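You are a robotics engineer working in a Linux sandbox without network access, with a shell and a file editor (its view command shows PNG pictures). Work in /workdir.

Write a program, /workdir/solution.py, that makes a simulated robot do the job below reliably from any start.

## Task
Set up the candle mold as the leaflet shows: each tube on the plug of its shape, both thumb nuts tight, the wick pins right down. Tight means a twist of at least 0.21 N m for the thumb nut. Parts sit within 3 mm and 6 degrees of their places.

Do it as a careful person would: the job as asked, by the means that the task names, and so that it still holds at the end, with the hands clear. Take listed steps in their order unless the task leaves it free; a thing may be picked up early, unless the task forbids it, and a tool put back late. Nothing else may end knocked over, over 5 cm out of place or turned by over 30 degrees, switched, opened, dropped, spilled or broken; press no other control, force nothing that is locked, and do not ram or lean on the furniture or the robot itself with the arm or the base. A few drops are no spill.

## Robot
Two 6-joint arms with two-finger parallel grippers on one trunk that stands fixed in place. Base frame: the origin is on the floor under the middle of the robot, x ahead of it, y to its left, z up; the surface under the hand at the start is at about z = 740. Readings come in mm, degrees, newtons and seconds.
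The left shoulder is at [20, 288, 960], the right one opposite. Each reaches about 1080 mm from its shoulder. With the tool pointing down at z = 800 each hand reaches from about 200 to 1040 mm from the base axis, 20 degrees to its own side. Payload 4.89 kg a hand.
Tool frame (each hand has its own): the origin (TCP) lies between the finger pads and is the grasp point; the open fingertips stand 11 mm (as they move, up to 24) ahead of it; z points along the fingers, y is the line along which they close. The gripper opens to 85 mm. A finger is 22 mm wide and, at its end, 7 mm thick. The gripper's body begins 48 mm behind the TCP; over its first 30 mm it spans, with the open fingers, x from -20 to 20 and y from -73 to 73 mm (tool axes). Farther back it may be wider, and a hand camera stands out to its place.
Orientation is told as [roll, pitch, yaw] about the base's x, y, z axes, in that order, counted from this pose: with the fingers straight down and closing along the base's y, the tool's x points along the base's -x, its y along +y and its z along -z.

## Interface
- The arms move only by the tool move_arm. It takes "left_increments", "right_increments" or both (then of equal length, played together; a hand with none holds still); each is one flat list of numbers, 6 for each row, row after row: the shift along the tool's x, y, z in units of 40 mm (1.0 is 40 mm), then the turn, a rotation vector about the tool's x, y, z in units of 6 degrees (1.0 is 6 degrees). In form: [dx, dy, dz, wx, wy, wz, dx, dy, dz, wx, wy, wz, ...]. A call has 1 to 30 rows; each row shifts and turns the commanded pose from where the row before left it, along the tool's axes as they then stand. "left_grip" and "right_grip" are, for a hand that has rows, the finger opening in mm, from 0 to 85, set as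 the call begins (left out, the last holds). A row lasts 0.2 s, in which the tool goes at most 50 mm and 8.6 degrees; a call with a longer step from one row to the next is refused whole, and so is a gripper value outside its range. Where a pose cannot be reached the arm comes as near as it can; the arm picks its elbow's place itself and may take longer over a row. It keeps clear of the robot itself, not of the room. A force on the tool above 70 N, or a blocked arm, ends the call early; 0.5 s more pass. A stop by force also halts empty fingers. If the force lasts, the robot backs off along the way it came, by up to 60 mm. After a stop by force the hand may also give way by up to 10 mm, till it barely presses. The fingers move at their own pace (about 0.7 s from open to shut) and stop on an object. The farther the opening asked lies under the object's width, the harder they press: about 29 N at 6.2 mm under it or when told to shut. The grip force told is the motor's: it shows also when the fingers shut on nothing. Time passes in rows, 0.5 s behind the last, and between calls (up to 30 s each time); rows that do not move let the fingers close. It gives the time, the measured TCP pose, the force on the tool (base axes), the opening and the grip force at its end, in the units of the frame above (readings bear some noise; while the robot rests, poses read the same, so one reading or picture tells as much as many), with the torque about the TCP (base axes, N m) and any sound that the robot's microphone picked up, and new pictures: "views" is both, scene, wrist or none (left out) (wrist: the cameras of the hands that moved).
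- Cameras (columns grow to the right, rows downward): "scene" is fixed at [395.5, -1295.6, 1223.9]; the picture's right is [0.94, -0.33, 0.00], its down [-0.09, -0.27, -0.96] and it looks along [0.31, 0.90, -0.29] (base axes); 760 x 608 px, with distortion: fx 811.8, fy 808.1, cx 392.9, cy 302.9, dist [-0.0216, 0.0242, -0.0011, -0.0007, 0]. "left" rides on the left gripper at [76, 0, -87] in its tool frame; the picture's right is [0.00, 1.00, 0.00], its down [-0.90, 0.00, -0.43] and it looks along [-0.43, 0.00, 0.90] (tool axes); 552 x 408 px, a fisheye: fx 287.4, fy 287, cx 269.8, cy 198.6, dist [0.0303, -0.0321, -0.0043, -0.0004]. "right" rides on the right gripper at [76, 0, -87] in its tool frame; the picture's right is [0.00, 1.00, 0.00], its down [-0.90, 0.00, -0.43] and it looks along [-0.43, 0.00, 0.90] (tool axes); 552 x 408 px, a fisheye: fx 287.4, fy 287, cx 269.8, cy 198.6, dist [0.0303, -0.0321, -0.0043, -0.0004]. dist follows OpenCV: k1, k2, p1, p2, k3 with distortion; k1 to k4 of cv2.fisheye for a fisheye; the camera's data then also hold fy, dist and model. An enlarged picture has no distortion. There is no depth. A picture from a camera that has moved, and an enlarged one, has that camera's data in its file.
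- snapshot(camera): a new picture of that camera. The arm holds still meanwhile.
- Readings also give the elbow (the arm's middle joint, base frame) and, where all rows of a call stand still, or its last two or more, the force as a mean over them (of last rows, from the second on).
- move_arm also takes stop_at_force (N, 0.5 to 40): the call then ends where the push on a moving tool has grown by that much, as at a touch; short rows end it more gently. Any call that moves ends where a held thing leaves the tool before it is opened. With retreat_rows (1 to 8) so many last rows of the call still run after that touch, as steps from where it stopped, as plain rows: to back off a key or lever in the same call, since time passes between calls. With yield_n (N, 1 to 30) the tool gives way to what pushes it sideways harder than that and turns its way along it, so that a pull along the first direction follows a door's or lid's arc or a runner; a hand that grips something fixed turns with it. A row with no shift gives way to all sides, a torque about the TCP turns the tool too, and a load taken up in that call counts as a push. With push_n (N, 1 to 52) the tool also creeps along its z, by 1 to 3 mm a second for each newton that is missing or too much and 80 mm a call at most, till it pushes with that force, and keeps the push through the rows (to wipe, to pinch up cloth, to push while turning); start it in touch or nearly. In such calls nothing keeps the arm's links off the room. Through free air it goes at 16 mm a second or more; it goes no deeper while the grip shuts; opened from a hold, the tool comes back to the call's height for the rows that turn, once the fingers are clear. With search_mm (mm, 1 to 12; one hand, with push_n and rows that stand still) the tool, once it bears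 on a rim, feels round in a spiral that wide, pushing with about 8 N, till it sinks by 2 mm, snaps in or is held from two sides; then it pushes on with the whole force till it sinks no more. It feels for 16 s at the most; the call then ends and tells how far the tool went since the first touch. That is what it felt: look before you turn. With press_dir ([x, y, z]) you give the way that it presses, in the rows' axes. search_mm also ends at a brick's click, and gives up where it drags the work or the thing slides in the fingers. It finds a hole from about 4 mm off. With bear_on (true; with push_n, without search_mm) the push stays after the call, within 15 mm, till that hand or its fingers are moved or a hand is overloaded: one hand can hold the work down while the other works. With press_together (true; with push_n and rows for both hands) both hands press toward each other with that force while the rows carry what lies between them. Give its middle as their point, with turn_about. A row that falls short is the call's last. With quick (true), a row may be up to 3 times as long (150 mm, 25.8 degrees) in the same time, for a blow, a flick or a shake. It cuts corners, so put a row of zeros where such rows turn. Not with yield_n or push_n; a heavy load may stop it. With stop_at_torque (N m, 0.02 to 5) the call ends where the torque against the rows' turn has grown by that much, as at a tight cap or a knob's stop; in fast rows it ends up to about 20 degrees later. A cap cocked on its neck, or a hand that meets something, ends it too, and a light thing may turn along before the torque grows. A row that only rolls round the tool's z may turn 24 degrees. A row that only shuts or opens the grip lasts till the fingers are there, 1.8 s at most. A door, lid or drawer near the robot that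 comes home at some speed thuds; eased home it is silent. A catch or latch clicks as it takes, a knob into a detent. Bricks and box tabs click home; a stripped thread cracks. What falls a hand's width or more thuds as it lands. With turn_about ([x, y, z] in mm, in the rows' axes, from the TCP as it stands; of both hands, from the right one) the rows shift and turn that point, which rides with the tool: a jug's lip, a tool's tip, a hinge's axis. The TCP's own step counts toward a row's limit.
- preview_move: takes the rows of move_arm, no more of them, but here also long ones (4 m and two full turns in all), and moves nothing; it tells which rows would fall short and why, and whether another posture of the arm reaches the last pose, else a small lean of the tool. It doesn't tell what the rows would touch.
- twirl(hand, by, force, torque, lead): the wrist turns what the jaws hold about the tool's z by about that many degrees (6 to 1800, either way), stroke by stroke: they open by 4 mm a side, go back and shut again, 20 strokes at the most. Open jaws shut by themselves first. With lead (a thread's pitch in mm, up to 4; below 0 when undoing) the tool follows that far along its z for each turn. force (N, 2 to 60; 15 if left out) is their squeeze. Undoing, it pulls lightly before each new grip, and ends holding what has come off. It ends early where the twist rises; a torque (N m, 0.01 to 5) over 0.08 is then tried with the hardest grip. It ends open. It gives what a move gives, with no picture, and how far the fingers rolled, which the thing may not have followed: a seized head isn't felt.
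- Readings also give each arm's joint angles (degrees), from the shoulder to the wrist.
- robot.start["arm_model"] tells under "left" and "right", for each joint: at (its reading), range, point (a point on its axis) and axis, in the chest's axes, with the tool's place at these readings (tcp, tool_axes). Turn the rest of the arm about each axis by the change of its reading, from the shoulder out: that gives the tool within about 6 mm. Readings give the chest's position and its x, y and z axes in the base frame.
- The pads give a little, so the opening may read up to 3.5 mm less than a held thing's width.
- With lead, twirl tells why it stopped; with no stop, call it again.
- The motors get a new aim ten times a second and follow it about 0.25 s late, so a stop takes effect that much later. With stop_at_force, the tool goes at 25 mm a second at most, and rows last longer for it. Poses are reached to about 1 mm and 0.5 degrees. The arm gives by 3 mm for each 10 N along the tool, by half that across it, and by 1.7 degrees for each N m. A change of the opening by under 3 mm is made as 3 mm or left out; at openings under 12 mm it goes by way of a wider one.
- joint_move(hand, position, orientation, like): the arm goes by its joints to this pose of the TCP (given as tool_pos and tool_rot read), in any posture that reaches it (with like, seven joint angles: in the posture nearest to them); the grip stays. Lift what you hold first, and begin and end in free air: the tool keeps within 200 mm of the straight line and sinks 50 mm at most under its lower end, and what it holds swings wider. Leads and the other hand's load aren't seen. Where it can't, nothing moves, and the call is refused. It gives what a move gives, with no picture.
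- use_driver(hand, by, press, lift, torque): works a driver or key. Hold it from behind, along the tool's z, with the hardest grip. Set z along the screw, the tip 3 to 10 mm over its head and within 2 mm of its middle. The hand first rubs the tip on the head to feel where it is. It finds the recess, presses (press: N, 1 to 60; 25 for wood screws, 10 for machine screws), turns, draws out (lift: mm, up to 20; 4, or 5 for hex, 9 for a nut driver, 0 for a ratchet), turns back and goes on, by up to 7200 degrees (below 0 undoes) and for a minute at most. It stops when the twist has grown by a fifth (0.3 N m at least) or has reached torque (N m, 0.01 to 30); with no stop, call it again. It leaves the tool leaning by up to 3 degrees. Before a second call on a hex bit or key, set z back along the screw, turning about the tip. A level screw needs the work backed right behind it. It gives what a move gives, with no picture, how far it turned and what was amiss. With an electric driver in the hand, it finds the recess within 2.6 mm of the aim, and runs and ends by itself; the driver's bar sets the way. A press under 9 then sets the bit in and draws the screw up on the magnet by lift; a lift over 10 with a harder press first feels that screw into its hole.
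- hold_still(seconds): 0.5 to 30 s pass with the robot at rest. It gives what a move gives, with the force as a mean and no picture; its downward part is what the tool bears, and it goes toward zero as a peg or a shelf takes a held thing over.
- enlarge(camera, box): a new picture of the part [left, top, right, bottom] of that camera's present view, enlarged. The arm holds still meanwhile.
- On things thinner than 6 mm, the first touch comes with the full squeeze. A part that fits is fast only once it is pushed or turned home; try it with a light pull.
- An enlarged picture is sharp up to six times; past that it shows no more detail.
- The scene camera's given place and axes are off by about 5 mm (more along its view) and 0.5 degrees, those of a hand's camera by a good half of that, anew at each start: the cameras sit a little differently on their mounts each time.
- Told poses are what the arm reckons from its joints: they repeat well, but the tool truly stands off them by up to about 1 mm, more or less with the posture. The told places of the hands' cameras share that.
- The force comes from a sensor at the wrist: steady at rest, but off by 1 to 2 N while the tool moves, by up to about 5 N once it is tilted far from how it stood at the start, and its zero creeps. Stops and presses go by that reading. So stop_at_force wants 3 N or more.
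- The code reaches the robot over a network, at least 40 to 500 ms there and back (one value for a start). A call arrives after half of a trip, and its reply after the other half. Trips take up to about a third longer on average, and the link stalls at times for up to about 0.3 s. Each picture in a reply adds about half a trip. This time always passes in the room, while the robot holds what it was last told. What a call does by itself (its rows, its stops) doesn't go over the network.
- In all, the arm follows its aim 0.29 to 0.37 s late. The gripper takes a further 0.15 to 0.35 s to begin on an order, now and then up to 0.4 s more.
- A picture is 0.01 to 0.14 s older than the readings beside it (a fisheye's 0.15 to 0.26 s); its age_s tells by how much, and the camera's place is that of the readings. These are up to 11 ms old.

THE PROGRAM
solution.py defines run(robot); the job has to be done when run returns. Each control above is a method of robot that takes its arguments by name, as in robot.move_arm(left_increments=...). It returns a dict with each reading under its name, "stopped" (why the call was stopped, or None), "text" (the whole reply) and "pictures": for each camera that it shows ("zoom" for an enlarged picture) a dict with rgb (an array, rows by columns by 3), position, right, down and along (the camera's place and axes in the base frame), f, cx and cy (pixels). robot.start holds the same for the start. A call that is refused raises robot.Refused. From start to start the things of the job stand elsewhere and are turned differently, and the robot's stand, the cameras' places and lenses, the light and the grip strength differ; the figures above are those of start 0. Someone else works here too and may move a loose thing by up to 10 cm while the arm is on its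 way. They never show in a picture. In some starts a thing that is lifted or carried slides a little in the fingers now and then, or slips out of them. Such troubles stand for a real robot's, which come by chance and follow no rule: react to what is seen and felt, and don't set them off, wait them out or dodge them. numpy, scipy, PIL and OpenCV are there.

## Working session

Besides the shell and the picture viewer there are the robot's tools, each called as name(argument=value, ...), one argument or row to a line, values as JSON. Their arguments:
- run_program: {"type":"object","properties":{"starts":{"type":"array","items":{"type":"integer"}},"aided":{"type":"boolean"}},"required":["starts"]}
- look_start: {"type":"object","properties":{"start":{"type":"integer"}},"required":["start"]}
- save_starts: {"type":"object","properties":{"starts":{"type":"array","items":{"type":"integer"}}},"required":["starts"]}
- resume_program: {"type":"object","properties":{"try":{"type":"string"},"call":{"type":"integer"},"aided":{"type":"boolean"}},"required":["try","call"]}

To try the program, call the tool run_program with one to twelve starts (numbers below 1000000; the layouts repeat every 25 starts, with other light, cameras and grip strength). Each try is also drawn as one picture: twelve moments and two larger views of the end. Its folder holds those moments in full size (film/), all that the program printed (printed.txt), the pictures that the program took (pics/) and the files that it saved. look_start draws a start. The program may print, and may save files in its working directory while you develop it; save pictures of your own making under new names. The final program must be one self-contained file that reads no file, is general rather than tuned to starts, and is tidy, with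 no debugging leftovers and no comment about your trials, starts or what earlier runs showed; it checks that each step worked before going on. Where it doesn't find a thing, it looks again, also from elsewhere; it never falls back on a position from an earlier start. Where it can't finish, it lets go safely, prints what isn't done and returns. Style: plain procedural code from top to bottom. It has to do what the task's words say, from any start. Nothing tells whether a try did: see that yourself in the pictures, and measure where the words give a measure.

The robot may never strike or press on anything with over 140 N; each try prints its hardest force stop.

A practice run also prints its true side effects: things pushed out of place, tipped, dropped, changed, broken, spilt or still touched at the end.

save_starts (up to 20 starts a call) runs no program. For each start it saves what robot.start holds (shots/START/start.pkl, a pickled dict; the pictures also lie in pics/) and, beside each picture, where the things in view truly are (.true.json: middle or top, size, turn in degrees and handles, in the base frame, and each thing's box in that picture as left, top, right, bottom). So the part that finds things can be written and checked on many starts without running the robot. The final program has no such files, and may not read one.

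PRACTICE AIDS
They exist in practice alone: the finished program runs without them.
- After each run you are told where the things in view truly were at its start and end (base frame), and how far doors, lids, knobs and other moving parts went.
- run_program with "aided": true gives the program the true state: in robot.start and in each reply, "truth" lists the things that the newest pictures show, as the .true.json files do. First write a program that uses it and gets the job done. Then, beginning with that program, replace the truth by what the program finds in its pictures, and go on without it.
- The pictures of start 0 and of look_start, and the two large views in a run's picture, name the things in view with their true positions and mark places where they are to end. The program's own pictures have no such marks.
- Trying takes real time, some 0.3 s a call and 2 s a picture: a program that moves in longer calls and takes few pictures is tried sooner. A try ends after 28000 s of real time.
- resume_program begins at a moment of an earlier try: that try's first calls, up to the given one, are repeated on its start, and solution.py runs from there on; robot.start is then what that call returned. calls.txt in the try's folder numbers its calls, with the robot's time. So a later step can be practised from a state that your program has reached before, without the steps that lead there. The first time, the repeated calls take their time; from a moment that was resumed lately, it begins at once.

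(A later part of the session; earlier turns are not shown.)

run_program(
  starts=[0,1,3,4,5,8,9,10,15,20,22,23],
)

```text
start 0: the program ran to its end; ended at 703 s after 263 calls; force stops 0; side effects: none; picture: runs/040_start0/film.png
truly, at the start (base frame, mm): mold base middle [763.0, -26.0, 805.0], turned -79.0 degrees; mold seal middle [802.0, -381.0, 762.0], turned -4.0 degrees; round mold tube middle [939.0, 239.0, 777.0], turned -18.0 degrees; hexagonal mold tube middle [778.0, 198.0, 777.0], turned -79.0 degrees; square mold tube middle [944.0, 67.0, 777.0], turned 3.0 degrees; clamp bar middle [826.0, -479.0, 760.0], turned 174.0 degrees; wick pin middle [903.0, -157.0, 802.0], turned -67.0 degrees; wick pin middle [921.0, -206.0, 802.0], turned -67.0 degrees; wick pin middle [942.0, -250.0, 802.0], turned -67.0 degrees; thumb nut middle [705.0, -246.0, 748.0], turned -55.0 degrees; thumb nut middle [802.0, -221.0, 748.0], turned -92.0 degrees; parts rest middle [800.0, -413.0, 747.0], turned -4.0 degrees
truly, at the end (base frame, mm): mold base middle [763.0, -26.0, 805.0], turned -79.0 degrees; mold seal middle [763.0, -26.0, 764.0], turned -79.0 degrees; round mold tube middle [750.0, 43.0, 802.0], turned -53.0 degrees; hexagonal mold tube middle [763.0, -26.0, 802.0], turned -139.0 degrees; square mold tube middle [777.0, -95.0, 802.0], turned -79.0 degrees; clamp bar middle [763.0, -27.0, 845.0], turned -79.0 degrees; wick pin middle [903.0, -157.0, 802.0], turned -67.0 degrees; wick pin middle [921.0, -206.0, 802.0], turned -67.0 degrees; wick pin middle [942.0, -250.0, 802.0], turned -67.0 degrees; thumb nut middle [706.0, -246.0, 748.0], turned -54.0 degrees; thumb nut middle [802.0, -221.0, 748.0], turned -92.0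 degrees; pin block middle [923.0, -205.0, 758.0], turned -67.0 degrees; mold leaflet middle [1104.0, 113.0, 873.0], turned -89.0 degrees; parts rest middle [800.0, -414.0, 747.0], turned -4.0 degrees
t131 DROP seal 0.7 | lay seal | t308 DROP seal 0.3 | t603 DROP bar 0.9 | done

start 1: the program ran to its end; ended at 773 s after 275 calls; force stops 0; side effects: mould base on the floor; mould seal was dropped, not set down; picture: runs/040_start1/film.png
truly, at the start (base frame, mm): mold base middle [732.0, -109.0, 805.0], turned 97.0 degrees; mold seal middle [845.0, -440.0, 762.0], turned 0.0 degrees; round mold tube middle [864.0, 181.0, 777.0], turned 73.0 degrees; hexagonal mold tube middle [937.0, -41.0, 777.0], turned -82.0 degrees; square mold tube middle [919.0, 92.0, 777.0], turned 29.0 degrees; clamp bar middle [833.0, -611.0, 754.0], turned -138.0 degrees; wick pin middle [881.0, -179.0, 802.0], turned -89.0 degrees; wick pin middle [880.0, -230.0, 802.0], turned -89.0 degrees; wick pin middle [883.0, -279.0, 802.0], turned -89.0 degrees; thumb nut middle [649.0, -362.0, 748.0], turned -99.0 degrees; thumb nut middle [778.0, -368.0, 748.0], turned -79.0 degrees
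truly, at the end (base frame, mm): mold base middle [235.0, 369.0, 65.0], turned -172.0 degrees; mold seal middle [236.0, 403.0, 74.0], turned -7.0 degrees; round mold tube middle [864.0, 181.0, 777.0], turned 73.0 degrees; hexagonal mold tube middle [937.0, -41.0, 777.0], turned -82.0 degrees; square mold tube middle [919.0, 92.0, 777.0], turned 29.0 degrees; clamp bar middle [833.0, -611.0, 754.0], turned -138.0 degrees; wick pin middle [886.0, -182.0, 802.0], turned -91.0 degrees; wick pin middle [882.0, -230.0, 802.0], turned -90.0 degrees; wick pin middle [885.0, -279.0, 802.0], turned -90.0 degrees; thumb nut middle [649.0, -362.0, 748.0], turned -99.0 degrees; thumb nut middle [780.0, -368.0, 748.0], turned -79.0 degrees; mold leaflet middle [1092.0, 71.0, 873.0], turned -94.0 degrees; pin block middle [884.0, -230.0, 758.0], turned -90.0 degrees
t125 DROP seal 0.6 | lay seal | t260 held thing left tool; commanded pose | t353 DROP seal 0.9 | t498 seal did not go down | t502 base is not where it was seen | t543 base is not to be seen | t569 held thing left tool; commanded pose | t609 base is not to be seen | t649 base is not to be seen | t690 base is not to be seen | t730 base is not to be seen | t772 base is not to be seen | FAILED the base is not to be seen

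start 3: the program ran to its end; ended at 616 s after 248 calls; force stops 0; side effects: none; picture: runs/040_start3/film.png
truly, at the start (base frame, mm): mold base middle [679.0, -136.0, 805.0], turned 158.0 degrees; mold seal middle [843.0, -413.0, 762.0], turned -2.0 degrees; round mold tube middle [881.0, 120.0, 777.0], turned -159.0 degrees; hexagonal mold tube middle [696.0, 53.0, 777.0], turned -146.0 degrees; square mold tube middle [927.0, -50.0, 777.0], turned 136.0 degrees; clamp bar middle [869.0, -620.0, 746.0], turned 180.0 degrees; wick pin middle [923.0, -191.0, 802.0], turned -101.0 degrees; wick pin middle [911.0, -241.0, 802.0], turned -101.0 degrees; wick pin middle [903.0, -290.0, 802.0], turned -101.0 degrees; thumb nut middle [628.0, -280.0, 748.0], turned -107.0 degrees; thumb nut middle [744.0, -306.0, 748.0], turned -62.0 degrees; parts rest middle [842.0, -445.0, 747.0], turned -2.0 degrees
truly, at the end (base frame, mm): mold base middle [679.0, -136.0, 805.0], turned 158.0 degrees; mold seal middle [679.0, -136.0, 764.0], turned -22.0 degrees; round mold tube middle [615.0, -110.0, 802.0], turned 179.0 degrees; hexagonal mold tube middle [679.0, -137.0, 802.0], turned -142.0 degrees; square mold tube middle [744.0, -163.0, 802.0], turned 68.0 degrees; clamp bar middle [680.0, -136.0, 845.0], turned 158.0 degrees; wick pin middle [923.0, -191.0, 802.0], turned -101.0 degrees; wick pin middle [911.0, -241.0, 802.0], turned -101.0 degrees; wick pin middle [903.0, -290.0, 802.0], turned -101.0 degrees; thumb nut middle [628.0, -280.0, 748.0], turned -107.0 degrees; thumb nut middle [744.0, -306.0, 748.0], turned -62.0 degrees; pin block middle [912.0, -242.0, 758.0], turned -101.0 degrees; parts rest middle [842.0, -444.0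, 747.0], turned -2.0 degrees; mold leaflet middle [1088.0, -39.0, 873.0], turned -90.0 degrees
t130 DROP seal 0.6 | t223 seal is not in fingers as it should  | t233 seal is not in fingers as it should  | t242 seal is not in fingers as it should  | t252 seal is not in fingers as it should  | lay seal | t517 DROP bar 0.5 | done

start 4: the program ran to its end; ended at 536 s after 210 calls; force stops 0; side effects: none; picture: runs/040_start4/film.png
truly, at the start (base frame, mm): mold base middle [743.0, -44.0, 805.0], turned -178.0 degrees; mold seal middle [805.0, -359.0, 759.0], turned -13.0 degrees; round mold tube middle [882.0, 203.0, 777.0], turned -90.0 degrees; hexagonal mold tube middle [756.0, 241.0, 777.0], turned -9.0 degrees; square mold tube middle [796.0, 125.0, 777.0], turned -156.0 degrees; clamp bar middle [799.0, -455.0, 760.0], turned -175.0 degrees; wick pin middle [910.0, -161.0, 802.0], turned -87.0 degrees; wick pin middle [910.0, -212.0, 802.0], turned -88.0 degrees; wick pin middle [914.0, -260.0, 802.0], turned -88.0 degrees; thumb nut middle [811.0, -317.0, 748.0], turned -100.0 degrees; thumb nut middle [721.0, -148.0, 748.0], turned -92.0 degrees
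truly, at the end (base frame, mm): mold base middle [743.0, -43.0, 805.0], turned -178.0 degrees; mold seal middle [743.0, -43.0, 764.0], turned 2.0 degrees; round mold tube middle [673.0, -46.0, 802.0], turned -118.0 degrees; hexagonal mold tube middle [742.0, -43.0, 802.0], turned 2.0 degrees; square mold tube middle [813.0, -40.0, 802.0], turned -178.0 degrees; clamp bar middle [743.0, -43.0, 845.0], turned -178.0 degrees; wick pin middle [919.0, -165.0, 802.0], turned -96.0 degrees; wick pin middle [923.0, -214.0, 802.0], turned -69.0 degrees; wick pin middle [926.0, -265.0, 802.0], turned -71.0 degrees; thumb nut middle [811.0, -317.0, 748.0], turned -100.0 degrees; thumb nut middle [722.0, -147.0, 748.0], turned -92.0 degrees; pin block middle [920.0, -215.0, 758.0], turned -86.0 degrees; mold leaflet middle [1071.0, 74.0, 873.0], turned -89.0 degrees
t133 DROP seal 0.5 | t428 DROP bar 0.7 | done

start 5: the program ran to its end; ended at 1068 s after 309 calls; force stops 0; side effects: none; picture: runs/040_start5/film.png
truly, at the start (base frame, mm): mold base middle [654.0, -173.0, 805.0], turned -177.0 degrees; mold seal middle [820.0, -462.0, 762.0], turned -4.0 degrees; round mold tube middle [767.0, 177.0, 777.0], turned 130.0 degrees; hexagonal mold tube middle [720.0, 22.0, 777.0], turned -93.0 degrees; square mold tube middle [822.0, -52.0, 777.0], turned -114.0 degrees; clamp bar middle [815.0, -539.0, 760.0], turned -4.0 degrees; wick pin middle [891.0, -136.0, 802.0], turned -79.0 degrees; wick pin middle [898.0, -187.0, 802.0], turned -79.0 degrees; wick pin middle [909.0, -234.0, 802.0], turned -79.0 degrees; thumb nut middle [684.0, -390.0, 748.0], turned -175.0 degrees; thumb nut middle [716.0, -332.0, 748.0], turned -80.0 degrees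; parts rest middle [818.0, -494.0, 747.0], turned -4.0 degrees
truly, at the end (base frame, mm): mold base middle [654.0, -170.0, 805.0], turned -176.0 degrees; mold seal middle [659.0, -87.0, 770.0], turned 2.0 degrees; round mold tube middle [767.0, 177.0, 777.0], turned 130.0 degrees; hexagonal mold tube middle [720.0, 22.0, 777.0], turned -93.0 degrees; square mold tube middle [823.0, -50.0, 777.0], turned -115.0 degrees; clamp bar middle [815.0, -539.0, 760.0], turned -4.0 degrees; wick pin middle [891.0, -136.0, 802.0], turned -79.0 degrees; wick pin middle [898.0, -187.0, 802.0], turned -79.0 degrees; wick pin middle [909.0, -234.0, 802.0], turned -79.0 degrees; thumb nut middle [684.0, -390.0, 748.0], turned -175.0 degrees; thumb nut middle [716.0, -332.0, 748.0], turned -80.0 degrees; mold leaflet middle [1112.0, -70.0, 873.0], turned -92.0 degrees; pin block middle [900.0, -187.0, 758.0], turned -79.0 degrees
t142 DROP seal 0.8 | lay seal | t335 held thing left tool; commanded pose | t434 fingers did not close on seal | t452 seal is not where it was seen | t617 seal left fingers | t722 DROP seal 1.0 | t764 a seal is not to be seen | t823 seal is out of reach | t880 seal is out of reach | t942 seal is out of reach | t1004 seal is out of reach | t1067 seal is out of reach | FAILED the seal is out of reach

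start 8: the program ran to its end; ended at 525 s after 216 calls; force stops 0; side effects: none; picture: runs/040_start8/film.png
truly, at the start (base frame, mm): mold base middle [715.0, -53.0, 805.0], turned 8.0 degrees; mold seal middle [709.0, -360.0, 762.0], turned -1.0 degrees; round mold tube middle [872.0, 293.0, 777.0], turned -107.0 degrees; hexagonal mold tube middle [676.0, 146.0, 777.0], turned -155.0 degrees; square mold tube middle [878.0, 89.0, 777.0], turned 22.0 degrees; clamp bar middle [999.0, -481.0, 746.0], turned -69.0 degrees; wick pin middle [957.0, -118.0, 802.0], turned -107.0 degrees; wick pin middle [940.0, -166.0, 802.0], turned -107.0 degrees; wick pin middle [927.0, -213.0, 802.0], turned -107.0 degrees; thumb nut middle [622.0, -311.0, 748.0], turned -87.0 degrees; thumb nut middle [783.0, -163.0, 748.0], turned 126.0 degrees; parts rest middle [724.0, -425.0, 747.0], turned 3.0 degrees
truly, at the end (base frame, mm): mold base middle [715.0, -53.0, 805.0], turned 8.0 degrees; mold seal middle [715.0, -53.0, 764.0], turned 8.0 degrees; round mold tube middle [645.0, -62.0, 802.0], turned -131.0 degrees; hexagonal mold tube middle [715.0, -53.0, 802.0], turned -172.0 degrees; square mold tube middle [785.0, -43.0, 802.0], turned 8.0 degrees; clamp bar middle [716.0, -53.0, 845.0], turned 8.0 degrees; wick pin middle [957.0, -118.0, 802.0], turned -107.0 degrees; wick pin middle [940.0, -166.0, 802.0], turned -107.0 degrees; wick pin middle [927.0, -213.0, 802.0], turned -107.0 degrees; thumb nut middle [622.0, -311.0, 748.0], turned -87.0 degrees; thumb nut middle [787.0, -165.0, 748.0], turned 124.0 degrees; pin block middle [941.0, -167.0, 758.0], turned -107.0 degrees; mold leaflet middle [1048.0, 164.0, 873.0], turned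 -84.0 degrees; parts rest middle [724.0, -426.0, 747.0], turned 3.0 degrees
t124 DROP seal 0.6 | t421 DROP bar 0.9 | done

start 9: the program ran to its end; ended at 1041 s after 340 calls; force stops 0; side effects: none; picture: runs/040_start9/film.png
truly, at the start (base frame, mm): mold base middle [696.0, -105.0, 805.0], turned -16.0 degrees; mold seal middle [991.0, -417.0, 748.0], turned 91.0 degrees; round mold tube middle [827.0, 287.0, 777.0], turned -155.0 degrees; hexagonal mold tube middle [909.0, 50.0, 777.0], turned -95.0 degrees; square mold tube middle [914.0, 158.0, 777.0], turned -63.0 degrees; clamp bar middle [625.0, -383.0, 746.0], turned -107.0 degrees; wick pin middle [920.0, -178.0, 802.0], turned -92.0 degrees; wick pin middle [917.0, -229.0, 802.0], turned -92.0 degrees; wick pin middle [917.0, -278.0, 802.0], turned -92.0 degrees; thumb nut middle [744.0, -295.0, 748.0], turned 29.0 degrees; thumb nut middle [856.0, -251.0, 748.0], turned 16.0 degrees; parts rest middle [850.0, -455.0, 747.0], turned 0.0 degrees
truly, at the end (base frame, mm): mold base middle [696.0, -105.0, 805.0], turned -16.0 degrees; mold seal middle [695.0, -105.0, 764.0], turned 165.0 degrees; round mold tube middle [763.0, -124.0, 802.0], turned -173.0 degrees; hexagonal mold tube middle [696.0, -105.0, 802.0], turned -75.0 degrees; square mold tube middle [628.0, -87.0, 802.0], turned -105.0 degrees; clamp bar middle [637.0, -387.0, 752.0], turned -107.0 degrees; wick pin middle [921.0, -176.0, 802.0], turned -91.0 degrees; wick pin middle [918.0, -227.0, 802.0], turned -91.0 degrees; wick pin middle [918.0, -276.0, 802.0], turned -91.0 degrees; thumb nut middle [744.0, -295.0, 748.0], turned 29.0 degrees; thumb nut middle [856.0, -251.0, 748.0], turned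 16.0 degrees; mold leaflet middle [1071.0, 56.0, 873.0], turned -93.0 degrees
t140 DROP seal 0.5 | t452 held thing left tool; commanded pose | t495 a clamp bar is not to be seen | t550 a clamp bar is not to be seen | t604 a clamp bar is not to be seen | t668 a clamp bar is not to be seen | t722 a clamp bar is not to be seen | t774 a clamp bar is not to be seen | t827 a clamp bar is not to be seen | t887 a clamp bar is not to be seen | t939 a clamp bar is not to be seen | t988 a clamp bar is not to be seen | t1040 a clamp bar is not to be seen | FAILED a clamp bar is not to be seen

start 10: the program ran to its end; ended at 937 s after 319 calls; force stops 0; side effects: none; picture: runs/040_start10/film.png
truly, at the start (base frame, mm): mold base middle [758.0, -62.0, 805.0], turned -79.0 degrees; mold seal middle [803.0, -377.0, 762.0], turned 177.0 degrees; round mold tube middle [775.0, 290.0, 777.0], turned -72.0 degrees; hexagonal mold tube middle [744.0, 164.0, 777.0], turned -25.0 degrees; square mold tube middle [870.0, 139.0, 777.0], turned 100.0 degrees; clamp bar middle [906.0, -541.0, 755.0], turned -23.0 degrees; wick pin middle [932.0, -155.0, 802.0], turned -107.0 degrees; wick pin middle [915.0, -204.0, 802.0], turned -107.0 degrees; wick pin middle [903.0, -251.0, 802.0], turned -107.0 degrees; thumb nut middle [721.0, -273.0, 748.0], turned -108.0 degrees; thumb nut middle [777.0, -288.0, 748.0], turned -166.0 degrees; parts rest middle [774.0, -417.0, 747.0], turned -18.0 degrees
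truly, at the end (base frame, mm): mold base middle [758.0, -62.0, 805.0], turned -79.0 degrees; mold seal middle [758.0, -62.0, 764.0], turned -79.0 degrees; round mold tube middle [744.0, 6.0, 802.0], turned -106.0 degrees; hexagonal mold tube middle [758.0, -63.0, 802.0], turned -79.0 degrees; square mold tube middle [771.0, -132.0, 802.0], turned 11.0 degrees; clamp bar middle [758.0, -62.0, 845.0], turned 101.0 degrees; wick pin middle [932.0, -155.0, 802.0], turned -107.0 degrees; wick pin middle [915.0, -204.0, 802.0], turned -107.0 degrees; wick pin middle [903.0, -251.0, 802.0], turned -107.0 degrees; thumb nut middle [721.0, -273.0, 748.0], turned -108.0 degrees; thumb nut middle [777.0, -288.0, 748.0], turned -166.0 degrees; pin block middle [917.0, -204.0, 758.0], turned -107.0 degrees; mold leaflet middle [1104.0, 36.0, 873.0], turned -87.0 degrees; parts rest middle [774.0, -417.0, 747.0], turned -18.0 degrees
t141 DROP seal 1.0 | lay seal | t284 held thing left tool; commanded pose | lay seal | t472 DROP seal 0.7 | t796 DROP bar 1.0 | t839 a clamp bar is not to be seen | done

start 15: the program ran to its end; ended at 636 s after 255 calls; force stops 0; side effects: none; picture: runs/040_start15/film.png
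truly, at the start (base frame, mm): mold base middle [799.0, -15.0, 805.0], turned -6.0 degrees; mold seal middle [924.0, -380.0, 762.0], turned -6.0 degrees; round mold tube middle [805.0, 234.0, 777.0], turned -96.0 degrees; hexagonal mold tube middle [724.0, 149.0, 777.0], turned -71.0 degrees; square mold tube middle [884.0, 127.0, 777.0], turned -166.0 degrees; clamp bar middle [812.0, -493.0, 746.0], turned 14.0 degrees; wick pin middle [931.0, -160.0, 802.0], turned -109.0 degrees; wick pin middle [913.0, -208.0, 802.0], turned -109.0 degrees; wick pin middle [899.0, -255.0, 802.0], turned -109.0 degrees; thumb nut middle [706.0, -197.0, 748.0], turned 143.0 degrees; thumb nut middle [785.0, -168.0, 748.0], turned 6.0 degrees; parts rest middle [873.0, -403.0, 747.0], turned 2.0 degrees; pin block middle [914.0, -209.0, 758.0], turned -109.0 degrees
truly, at the end (base frame, mm): mold base middle [799.0, -15.0, 805.0], turned -6.0 degrees; mold seal middle [799.0, -15.0, 764.0], turned 174.0 degrees; round mold tube middle [869.0, -22.0, 802.0], turned -113.0 degrees; hexagonal mold tube middle [799.0, -15.0, 802.0], turned -65.0 degrees; square mold tube middle [730.0, -8.0, 802.0], turned 174.0 degrees; clamp bar middle [800.0, -15.0, 845.0], turned -6.0 degrees; wick pin middle [931.0, -160.0, 802.0], turned -109.0 degrees; wick pin middle [913.0, -208.0, 802.0], turned -109.0 degrees; wick pin middle [899.0, -255.0, 802.0], turned -109.0 degrees; thumb nut middle [708.0, -200.0, 748.0], turned 122.0 degrees; thumb nut middle [785.0, -168.0, 748.0], turned 6.0 degrees; pin block middle [914.0, -209.0, 758.0], turned -109.0 degrees; mold leaflet middle [1108.0, 72.0, 873.0], turned -88.0 degrees; parts rest middle [872.0, -404.0, 747.0], turned 2.0 degrees
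t125 DROP seal 0.8 | lay seal | t274 DROP seal 0.4 | lay seal | t589 fingers did not close on clamp bar | done

start 20: the program ran to its end; ended at 797 s after 265 calls; force stops 0; side effects: mould bar was dropped, not set down; mould seal was dropped, not set down; picture: runs/040_start20/film.png
truly, at the start (base frame, mm): mold base middle [770.0, -127.0, 805.0], turned -78.0 degrees; mold seal middle [819.0, -432.0, 760.0], turned -175.0 degrees; round mold tube middle [700.0, 231.0, 777.0], turned 30.0 degrees; hexagonal mold tube middle [676.0, 75.0, 777.0], turned 11.0 degrees; square mold tube middle [829.0, 112.0, 777.0], turned 138.0 degrees; clamp bar middle [942.0, -525.0, 760.0], turned 4.0 degrees; wick pin middle [925.0, -225.0, 802.0], turned -90.0 degrees; wick pin middle [922.0, -277.0, 802.0], turned -90.0 degrees; wick pin middle [924.0, -325.0, 802.0], turned -90.0 degrees; thumb nut middle [794.0, -390.0, 748.0], turned -159.0 degrees; thumb nut middle [707.0, -342.0, 748.0], turned -111.0 degrees; pin block middle [924.0, -277.0, 758.0], turned -90.0 degrees; parts rest middle [939.0, -480.0, 747.0], turned 4.0 degrees
truly, at the end (base frame, mm): mold base middle [770.0, -127.0, 805.0], turned -78.0 degrees; mold seal middle [770.0, -127.0, 764.0], turned -77.0 degrees; round mold tube middle [755.0, -59.0, 802.0], turned -3.0 degrees; hexagonal mold tube middle [770.0, -127.0, 802.0], turned 103.0 degrees; square mold tube middle [785.0, -196.0, 802.0], turned 13.0 degrees; clamp bar middle [770.0, -128.0, 845.0], turned 102.0 degrees; wick pin middle [925.0, -225.0, 802.0], turned -90.0 degrees; wick pin middle [922.0, -277.0, 802.0], turned -90.0 degrees; wick pin middle [924.0, -325.0, 802.0], turned -90.0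 degrees; thumb nut middle [794.0, -390.0, 748.0], turned -159.0 degrees; thumb nut middle [705.0, -341.0, 748.0], turned -110.0 degrees; pin block middle [924.0, -277.0, 758.0], turned -90.0 degrees; mold leaflet middle [1093.0, -70.0, 873.0], turned -84.0 degrees; parts rest middle [939.0, -480.0, 747.0], turned 4.0 degrees
t141 DROP seal 0.8 | lay seal | t338 DROP seal 0.3 | t672 DROP bar 0.5 | done

start 22: the program ran to its end; ended at 596 s after 219 calls; force stops 0; side effects: none; picture: runs/040_start22/film.png
truly, at the start (base frame, mm): mold base middle [702.0, -151.0, 805.0], turned 11.0 degrees; mold seal middle [746.0, -460.0, 762.0], turned 18.0 degrees; round mold tube middle [776.0, 293.0, 777.0], turned -77.0 degrees; hexagonal mold tube middle [913.0, -36.0, 777.0], turned 13.0 degrees; square mold tube middle [910.0, 179.0, 777.0], turned 157.0 degrees; clamp bar middle [751.0, -593.0, 753.0], turned -140.0 degrees; wick pin middle [952.0, -236.0, 802.0], turned -99.0 degrees; wick pin middle [942.0, -286.0, 802.0], turned -99.0 degrees; wick pin middle [936.0, -334.0, 802.0], turned -99.0 degrees; thumb nut middle [721.0, -342.0, 748.0], turned 30.0 degrees; thumb nut middle [715.0, -278.0, 748.0], turned -89.0 degrees; parts rest middle [756.0, -490.0, 747.0], turned 18.0 degrees
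truly, at the end (base frame, mm): mold base middle [702.0, -151.0, 805.0], turned 11.0 degrees; mold seal middle [703.0, -151.0, 764.0], turned 11.0 degrees; round mold tube middle [634.0, -165.0, 802.0], turned -111.0 degrees; hexagonal mold tube middle [702.0, -151.0, 802.0], turned 10.0 degrees; square mold tube middle [771.0, -139.0, 802.0], turned -169.0 degrees; clamp bar middle [702.0, -151.0, 845.0], turned -169.0 degrees; wick pin middle [952.0, -236.0, 802.0], turned -99.0 degrees; wick pin middle [942.0, -286.0, 802.0], turned -99.0 degrees; wick pin middle [936.0, -334.0, 802.0], turned -99.0 degrees; thumb nut middle [721.0, -342.0, 748.0], turned 30.0 degrees; thumb nut middle [715.0, -277.0, 748.0], turned -89.0 degrees; pin block middle [943.0, -286.0, 758.0], turned -99.0 degrees; parts rest middle [756.0, -490.0, 747.0], turned 18.0 degrees; mold leaflet middle [1103.0, -10.0, 873.0], turned -91.0 degrees
t135 DROP seal 0.9 | t285 seal did not go down | t498 DROP bar 0.6 | done

start 23: the program ran to its end; ended at 622 s after 213 calls; force stops 0; side effects: none; picture: runs/040_start23/film.png
truly, at the start (base frame, mm): mold base middle [663.0, 40.0, 805.0], turned 88.0 degrees; mold seal middle [697.0, -227.0, 759.0], turned 150.0 degrees; round mold tube middle [675.0, 310.0, 777.0], turned -110.0 degrees; hexagonal mold tube middle [829.0, 110.0, 777.0], turned 81.0 degrees; square mold tube middle [932.0, 171.0, 777.0], turned -59.0 degrees; clamp bar middle [751.0, -523.0, 746.0], turned -106.0 degrees; wick pin middle [888.0, -32.0, 802.0], turned -72.0 degrees; wick pin middle [902.0, -81.0, 802.0], turned -72.0 degrees; wick pin middle [919.0, -127.0, 802.0], turned -72.0 degrees; thumb nut middle [738.0, -193.0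, 748.0], turned -104.0 degrees; thumb nut middle [820.0, -213.0, 748.0], turned -104.0 degrees; parts rest middle [802.0, -332.0, 747.0], turned -14.0 degrees
truly, at the end (base frame, mm): mold base middle [663.0, 40.0, 805.0], turned 88.0 degrees; mold seal middle [716.0, -128.0, 756.0], turned 46.0 degrees; round mold tube middle [675.0, 310.0, 777.0], turned -110.0 degrees; hexagonal mold tube middle [829.0, 110.0, 777.0], turned 81.0 degrees; square mold tube middle [932.0, 171.0, 777.0], turned -59.0 degrees; clamp bar middle [751.0, -523.0, 746.0], turned -106.0 degrees; wick pin middle [888.0, -32.0, 802.0], turned -72.0 degrees; wick pin middle [902.0, -81.0, 802.0], turned -72.0 degrees; wick pin middle [919.0, -127.0, 802.0], turned -72.0 degrees; thumb nut middle [738.0, -193.0, 748.0], turned -104.0 degrees; thumb nut middle [820.0, -213.0, 748.0], turned -104.0 degrees; pin block middle [903.0, -81.0, 758.0], turned -72.0 degrees; parts rest middle [802.0, -332.0, 747.0], turned -13.0 degrees
t125 DROP seal 0.5 | lay seal | t298 DROP seal 0.7 | t384 fingers did not close on seal | t410 fingers did not close on seal | t437 fingers did not close on seal | t462 fingers did not close on seal | t489 fingers did not close on seal | t515 fingers did not close on seal | t542 fingers did not close on seal | t568 fingers did not close on seal | t595 fingers did not close on seal | t622 fingers did not close on seal | FAILED the fingers did not close on the seal
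```

```bash
cd /workdir && ls && wc -l src/*.py && ls runs | tail -30
```

```text
dev
mont.py
pics
runs
shots
show.py
solution.py
src
start0
v
   19 src/10_head.py
   99 src/20_geom.py
  160 src/30_parts.py
  302 src/40_vision.py
  184 src/50_arm.py
  275 src/60_look.py
  229 src/70_plan.py
  372 src/80_job.py
 1640 total
034_start66
034_start67
035_start58
036_start68
036_start69
036_start70
036_start71
036_start72
036_start73
036_start74
036_start75
036_start76
036_start77
036_start78
036_start79
037_start73
038_start76
039_start70
040_start0
040_start1
040_start10
040_start15
040_start20
040_start22
040_start23
040_start3
040_start4
040_start5
040_start8
040_start9
```

```bash
cd /workdir && cat src/10_head.py src/20_geom.py src/30_parts.py
```

```text
"""Set up the pillar candle mold: seal, three tubes, clamp bar, two thumb nuts, three wick pins.

Every part is found in the hand cameras' pictures, measured again once it is in the fingers, and
put in place with guarded moves.  Lengths are in mm, angles in degrees, poses are 4 x 4 matrices.
A part's frame has its origin in the middle of its underside and z along its axis.
"""
from functools import cache
from types import SimpleNamespace

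import cv2
import numpy as np
from numpy.linalg import inv, norm
from scipy.linalg import eigvalsh
from scipy.spatial.transform import Rotation

TABLE = 740.0
HANDS = ("right", "left")
OTHER = {"right": "left", "left": "right"}


# ---------------------------------------------------------------- geometry

def frame(shift=(0, 0, 0), turn=(0, 0, 0)):
    """The pose with this position and this rotation vector."""
    pose = np.eye(4)
    pose[:3, :3] = cv2.Rodrigues(np.radians(np.asarray(turn, float)))[0]
    pose[:3, 3] = shift
    return pose


def turn_of(pose):
    return Rotation.from_matrix(pose[:3, :3]).as_rotvec(degrees=True)


def apply(pose, points):
    return np.asarray(points, float) @ pose[:3, :3].T + pose[:3, 3]


def unit(vectors):
    return vectors / (norm(vectors, axis=-1, keepdims=True) + 1e-12)


def standing(x, y, z, yaw=0.0):
    return frame((x, y, z), (0, 0, yaw))


def pointing_down(x, y, z, yaw=0.0):
    return standing(x, y, z, yaw) @ frame(turn=(0, 180, 0))


def raised(pose, height):
    return frame((0, 0, height)) @ pose


def yaw_of(pose):
    return np.degrees(np.arctan2(pose[1, 0], pose[0, 0]))


def level(pose):
    """The nearest pose that stands flat on the table."""
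    return standing(*pose[:2, 3], TABLE, yaw_of(pose))


def lean_of(pose):
    """The angle between a frame's z axis and the vertical line."""
    return np.degrees(np.arccos(min(1.0, abs(pose[2, 2]))))


def fallen(pose):
    return pose[2, 2] < 0.8


def wrap(angle):
    return (angle + 180) % 360 - 180


def box(pose, low, high):
    """A solid block: its middle's pose and its half sizes."""
    low, high = np.asarray(low, float), np.asarray(high, float)
    return pose @ frame((low + high) / 2), (high - low) / 2


def distance_to(block, points):
    """Signed distance of points from a block."""
    beyond = np.abs(apply(inv(block[0]), points)) - block[1]
    return norm(np.maximum(beyond, 0), axis=-1) + np.minimum(beyond.max(axis=-1), 0)


def bottom_of(blocks):
    return min(pose[2, 3] - abs(pose[2, :3]) @ half for pose, half in blocks)


def hidden_by(blocks, eye, points):
    hidden = np.zeros(len(points), bool)
    for pose, half in blocks:
        local = inv(pose)
        start = apply(local, eye)
        ray = apply(local, points) - start + 1e-9
        a, b = (-half - start) / ray, (half - start) / ray
        enter, leave = np.minimum(a, b).max(axis=1), np.maximum(a, b).min(axis=1)
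        hidden |= (enter < leave) & (enter < 1) & (leave > 0)
    return hidden


def fingertip(gap):
    """How far the fingertips stand ahead of the TCP."""
    return float(np.interp(gap, (0, 15, 29, 50, 58, 70, 85), (24, 24.2, 23.7, 21.2, 19.5, 16.3, 11)))


def gripper_blocks(tool, gap):
    """The parts of the gripper that can stand in the hand camera's view."""
    half, tip = gap / 2, fingertip(gap)
    blocks = [box(tool, (-22, -70, -120), (22, 70, -44))]
    for side in (tool, tool @ frame(turn=(0, 0, 180))):
        blocks.append(box(side, (-12.5, half - 1, -60), (12.5, half + 15, tip + 1.5)))
        blocks.append(box(side, (-22, half - 12, -90), (22, half + 38, tip - 35)))
    return blocks


# ---------------------------------------------------------------- the parts

STUD_X, STUD_TOP, BASE_TOP = 125.0, 131.0, 16.0
STUD_ENDS = np.array([(-STUD_X, 0, 0), (STUD_X, 0, 0)])
SEAL_PLATE, SEAL_TOP = 8.0, 16.0
TUBE_HEIGHT, BAR_HEIGHT, REST_HEIGHT = 75.0, 12.0, 14.0
NUT_HEIGHT, NUT_COLLAR = 16.0, 4.0
PIN_LENGTH, PIN_HEAD = 112.0, 19.0
PLUG_X = {"round": -70.0, "hex": 0.0, "square": 70.0}
SIDES = {"round": 0, "hex": 6, "square": 4}
TUBES, PLATES = tuple(PLUG_X), ("seal", "bar")
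NAMES = {"base": "base", "seal": "seal", "round": "round tube", "hex": "hexagonal tube", "square": "square tube",
         "bar": "clamp bar", "nut": "thumb nut", "pin": "wick pin"}
TURNED_OVER, END_FOR_END = frame((0, 0, SEAL_PLATE), (180, 0, 0)), frame(turn=(0, 0, 180))

# Colour steps from the inside of an edge to its outside; only their sign is used.
ANY, LIGHT, DARK = (0, 0, 0), (1, 1, 1), (-1, -1, -1)
RED, BLUE, GREY, BRASS = (1, -1.25, 0), (-1, 0, 1.3), (-0.5, 0.3, 1), (0.65, 0, -1)
UP = np.array([0.0, 0.0, 1.0])


def rim(sides, apothem, x, z, count):
    """Points round a level circle or polygon, with their directions along and outward."""
    if sides:
        angle = np.repeat(np.arange(sides), count // sides) * 2 * np.pi / sides + np.pi / 2
        along = np.tile(np.linspace(-0.85, 0.85, count // sides), sides) * np.tan(np.pi / sides)
    else:
        angle, along = np.arange(count) * 2 * np.pi / count, np.zeros(count)
    outward = np.stack([np.cos(angle), np.sin(angle), 0 * angle], axis=1)
    tangent = np.cross(UP, outward)
    return apothem * (outward + along[:, None] * tangent) + (x, 0, z), tangent, outward


def facing(edge, eye, toward=True):
    """The stretch of a rim whose wall faces the eye, or faces away from it."""
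    keep = (np.sum((eye - edge[0]) * edge[2], axis=1) > 0) == toward
    return tuple(column[keep] for column in edge)


def flanks(sides, apothem, x, low, high, eye, count):
    """The two upright lines that bound a rod or a prism as the eye sees it."""
    offset = eye[:2] - (x, 0)
    bearing, distance = np.arctan2(offset[1], offset[0]), norm(offset)
    radius = apothem / np.cos(np.pi / sides) if sides else apothem
    if distance < radius * 1.2:
        return np.zeros((3, 0, 3))
    angle = bearing + np.array([-1, 1]) * np.arccos(radius / distance)
    if sides:
        corners = (np.arange(sides) + 0.5) * 2 * np.pi / sides + np.pi / 2
        spread = np.sin(corners - bearing) / (distance - radius * np.cos(corners - bearing))
        angle = corners[[spread.argmin(), spread.argmax()]]
    angle = np.repeat(angle, count)
    outward = np.stack([np.cos(angle), np.sin(angle), 0 * angle], axis=1)
    height = np.tile(np.linspace(low, high, count), 2)
    return radius * outward + (x, 0, 0) + height[:, None] * UP, np.tile(UP, (2 * count, 1)), outward


def cylinder(sides, apothem, low, high, eye, count):
    """The silhouette of a rod or a prism, and the whole rim of an end that faces the eye."""
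    bottom, top = (rim(sides, apothem, 0, z, count) for z in (low, high))
    return [bottom if eye[2] < low else facing(bottom, eye), top if eye[2] > high else facing(top, eye),
            flanks(sides, apothem, 0, 0.9 * low + 0.1 * high, 0.1 * low + 0.9 * high, eye, count // 4)]


def line(start, end, outward, count=16):
    points = np.linspace(start, end, count)
    return points, np.tile(unit(points[-1] - points[0]), (count, 1)), np.tile(outward, (count, 1))


def pin_point(eye):
    """The silhouette of a pin's conical point."""
    opening = np.degrees(np.arccos(np.clip(0.25 * eye[2] / (norm(eye[:2]) + 1e-9), -1, 1)))
    bearing = np.degrees(np.arctan2(eye[1], eye[0]))
    sides = [standing(0, 0, 0, bearing + angle) for angle in (-opening, opening)]
    return [line(*apply(side, [(0.6, 0, 0.4), (1.9, 0, 5.6)]), side[:3, 0] - UP / 4, 8) for side in sides]


def plate(length, width, corner, low, high, eye):
    """The silhouette of a flat oblong plate."""
    edges, (back, front) = [], (low, high) if eye[2] > low else (high, low)
    for outward, away, half in (((1, 0, 0), length, width), ((-1, 0, 0), length, width),
                                ((0, 1, 0), width, length), ((0, -1, 0), width, length)):
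        outward, away, half = np.array(outward, float), away / 2, half / 2 - corner - 1
        tangent = np.cross(UP, outward)
        along = np.linspace(-half, half, int(10 + half / 3))[:, None]
        points = outward * away + along * tangent + UP * (back if eye @ outward > away else front)
        edges.append((points, tangent + 0 * along, outward + 0 * along))
    return tuple(np.vstack(column) for column in zip(*edges))


def outline(kind, eye):
    """A part's visible edges in its own frame: points, tangents, outward directions, colour steps."""
    clear_top = eye[2] - 0.25 * norm(eye[:2])
    neck = PIN_LENGTH - PIN_HEAD
    if kind == "base":
        edges = [(plate(299.4, 99.4, 3, 1, BASE_TOP - 0.8, eye), BLUE)]
        for x in (-STUD_X, STUD_X):
            edges.append((rim(0, 3.0, x, STUD_TOP, 20), ANY))
            edges.append((flanks(0, 4.0, x, STUD_TOP - 20, STUD_TOP - 3, eye, 10), ANY))
    elif kind == "seal" and eye[2] < 0:
        edges = [(plate(280, 58, 6, 0, SEAL_PLATE, eye), RED)]
        edges += [(rim(0, 4.6, x, 0, 16), ANY) for x in (-STUD_X, STUD_X)]
        edges += [(rim(0, 2.3, x, 0, 16), ANY) for x in PLUG_X.values()]
    elif kind == "seal":
        edges = [(plate(280, 58, 6, 0, SEAL_PLATE, eye), RED)]
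        edges += [(rim(0, 4.6, x, SEAL_PLATE, 16), ANY) for x in (-STUD_X, STUD_X)]
        for tube, x in PLUG_X.items():
            edges.append((rim(SIDES[tube], 19.0, x, SEAL_TOP, 48), LIGHT))
            edges.append((rim(SIDES[tube], 12.0, x, SEAL_TOP, 36), DARK))
    elif kind in ("bar", "bar over mold"):
        edges = [(plate(280, 24, 3, 0, BAR_HEIGHT, eye), DARK if kind == "bar" else ANY)]
        edges += [(rim(0, 4.6, x, BAR_HEIGHT, 20), ANY) for x in (-STUD_X, STUD_X)]
        edges += [(rim(0, 2.7, x, BAR_HEIGHT, 16), ANY) for x in PLUG_X.values()]
    elif kind == "nut" and clear_top > NUT_HEIGHT:
        edges = [(rim(0, 14.0, 0, NUT_HEIGHT, 48), ANY), (rim(0, 4.3, 0, NUT_HEIGHT, 24), ANY),
                 (facing(rim(0, 14.25, 0, NUT_COLLAR, 48), eye), BRASS)]
    elif kind == "nut":
        edges = [(edge, ANY) for edge in cylinder(0, 14.1, NUT_COLLAR, NUT_HEIGHT, eye, 36)]
        edges += [(facing(rim(0, 9.0, 0, 0, 32), eye), ANY)] * bool(eye[2] < NUT_HEIGHT)
        edges += [(rim(0, 5.25, 0, 0, 24), ANY)] * bool(eye[2] < -norm(eye[:2]) / 4)
    elif kind in ("pin", "whole pin") and clear_top > PIN_LENGTH:
        edges = [(facing(rim(0, 7.6, 0, PIN_LENGTH - 3, 32), eye, False), GREY),
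                 (rim(0, 6.1, 0, PIN_LENGTH, 24), ANY),
                 (facing(rim(0, 7.6, 0, neck + 1, 32), eye), ANY),
                 (flanks(0, 7.6, 0, neck + 2, PIN_LENGTH - 4, eye, 8), ANY),
                 (flanks(0, 2.0, 0, 34 if kind == "pin" else 8, neck - 25, eye, 12), ANY)]
        if kind == "whole pin":
            edges += [(edge, ANY) for edge in pin_point(eye)]
    elif kind in ("pin", "whole pin"):
        edges = [(edge, ANY) for edge in (*cylinder(0, 6.1, neck, PIN_LENGTH, eye, 20)[:2], *pin_point(eye),
                                          flanks(0, 7.5, 0, neck + 2, PIN_LENGTH - 4, eye, 8),
                                          flanks(0, 2.0, 0, 8, neck - 10, eye, 16))]
    elif clear_top > TUBE_HEIGHT:
        sides = SIDES[kind]
        edges = [(rim(sides, 25.0, 0, TUBE_HEIGHT, 72), ANY),
                 (rim(sides, 22.5, 0, TUBE_HEIGHT, 72), np.negative(GREY)),
                 (flanks(sides, 25.0, 0, 3, TUBE_HEIGHT - 6, eye, 10), ANY),
                 (facing(rim(sides, 25.0, 0, 0, 36), eye), ANY)]
    else:
        edges = [(edge, ANY) for edge in cylinder(SIDES[kind], 25.0, 0, TUBE_HEIGHT, eye, 60)]
    columns = [np.vstack([edge[i] for edge, _ in edges]) for i in range(3)]
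    return (*columns, np.vstack([np.tile(step, (len(edge[0]), 1)) for edge, step in edges]))


def solids(kind, pose):
    """Blocks that enclose a part."""
    if kind == "base":
        return [box(pose, (-150, -50, 0), (150, 50, BASE_TOP))] + [
            box(pose, (x - 4, -4, 0), (x + 4, 4, STUD_TOP)) for x in (-STUD_X, STUD_X)]
    if kind == "seal":
        return [box(pose, (-140, -29, 0), (140, 29, SEAL_PLATE)),
                box(pose, (-92, -22, 0), (92, 22, SEAL_TOP))]
    if kind == "pin":
        return [box(pose, (-2, -2, 0), (2, 2, PIN_LENGTH)),
                box(pose, (-7.5, -7.5, PIN_LENGTH - PIN_HEAD), (7.5, 7.5, PIN_LENGTH))]
    x, y, z = {"bar": (140, 12, BAR_HEIGHT), "nut": (14, 14, NUT_HEIGHT),
               "hex": (28, 25, TUBE_HEIGHT)}.get(kind, (25, 25, TUBE_HEIGHT))
    return [box(pose, (-x, -y, 0), (x, y, z))]
```

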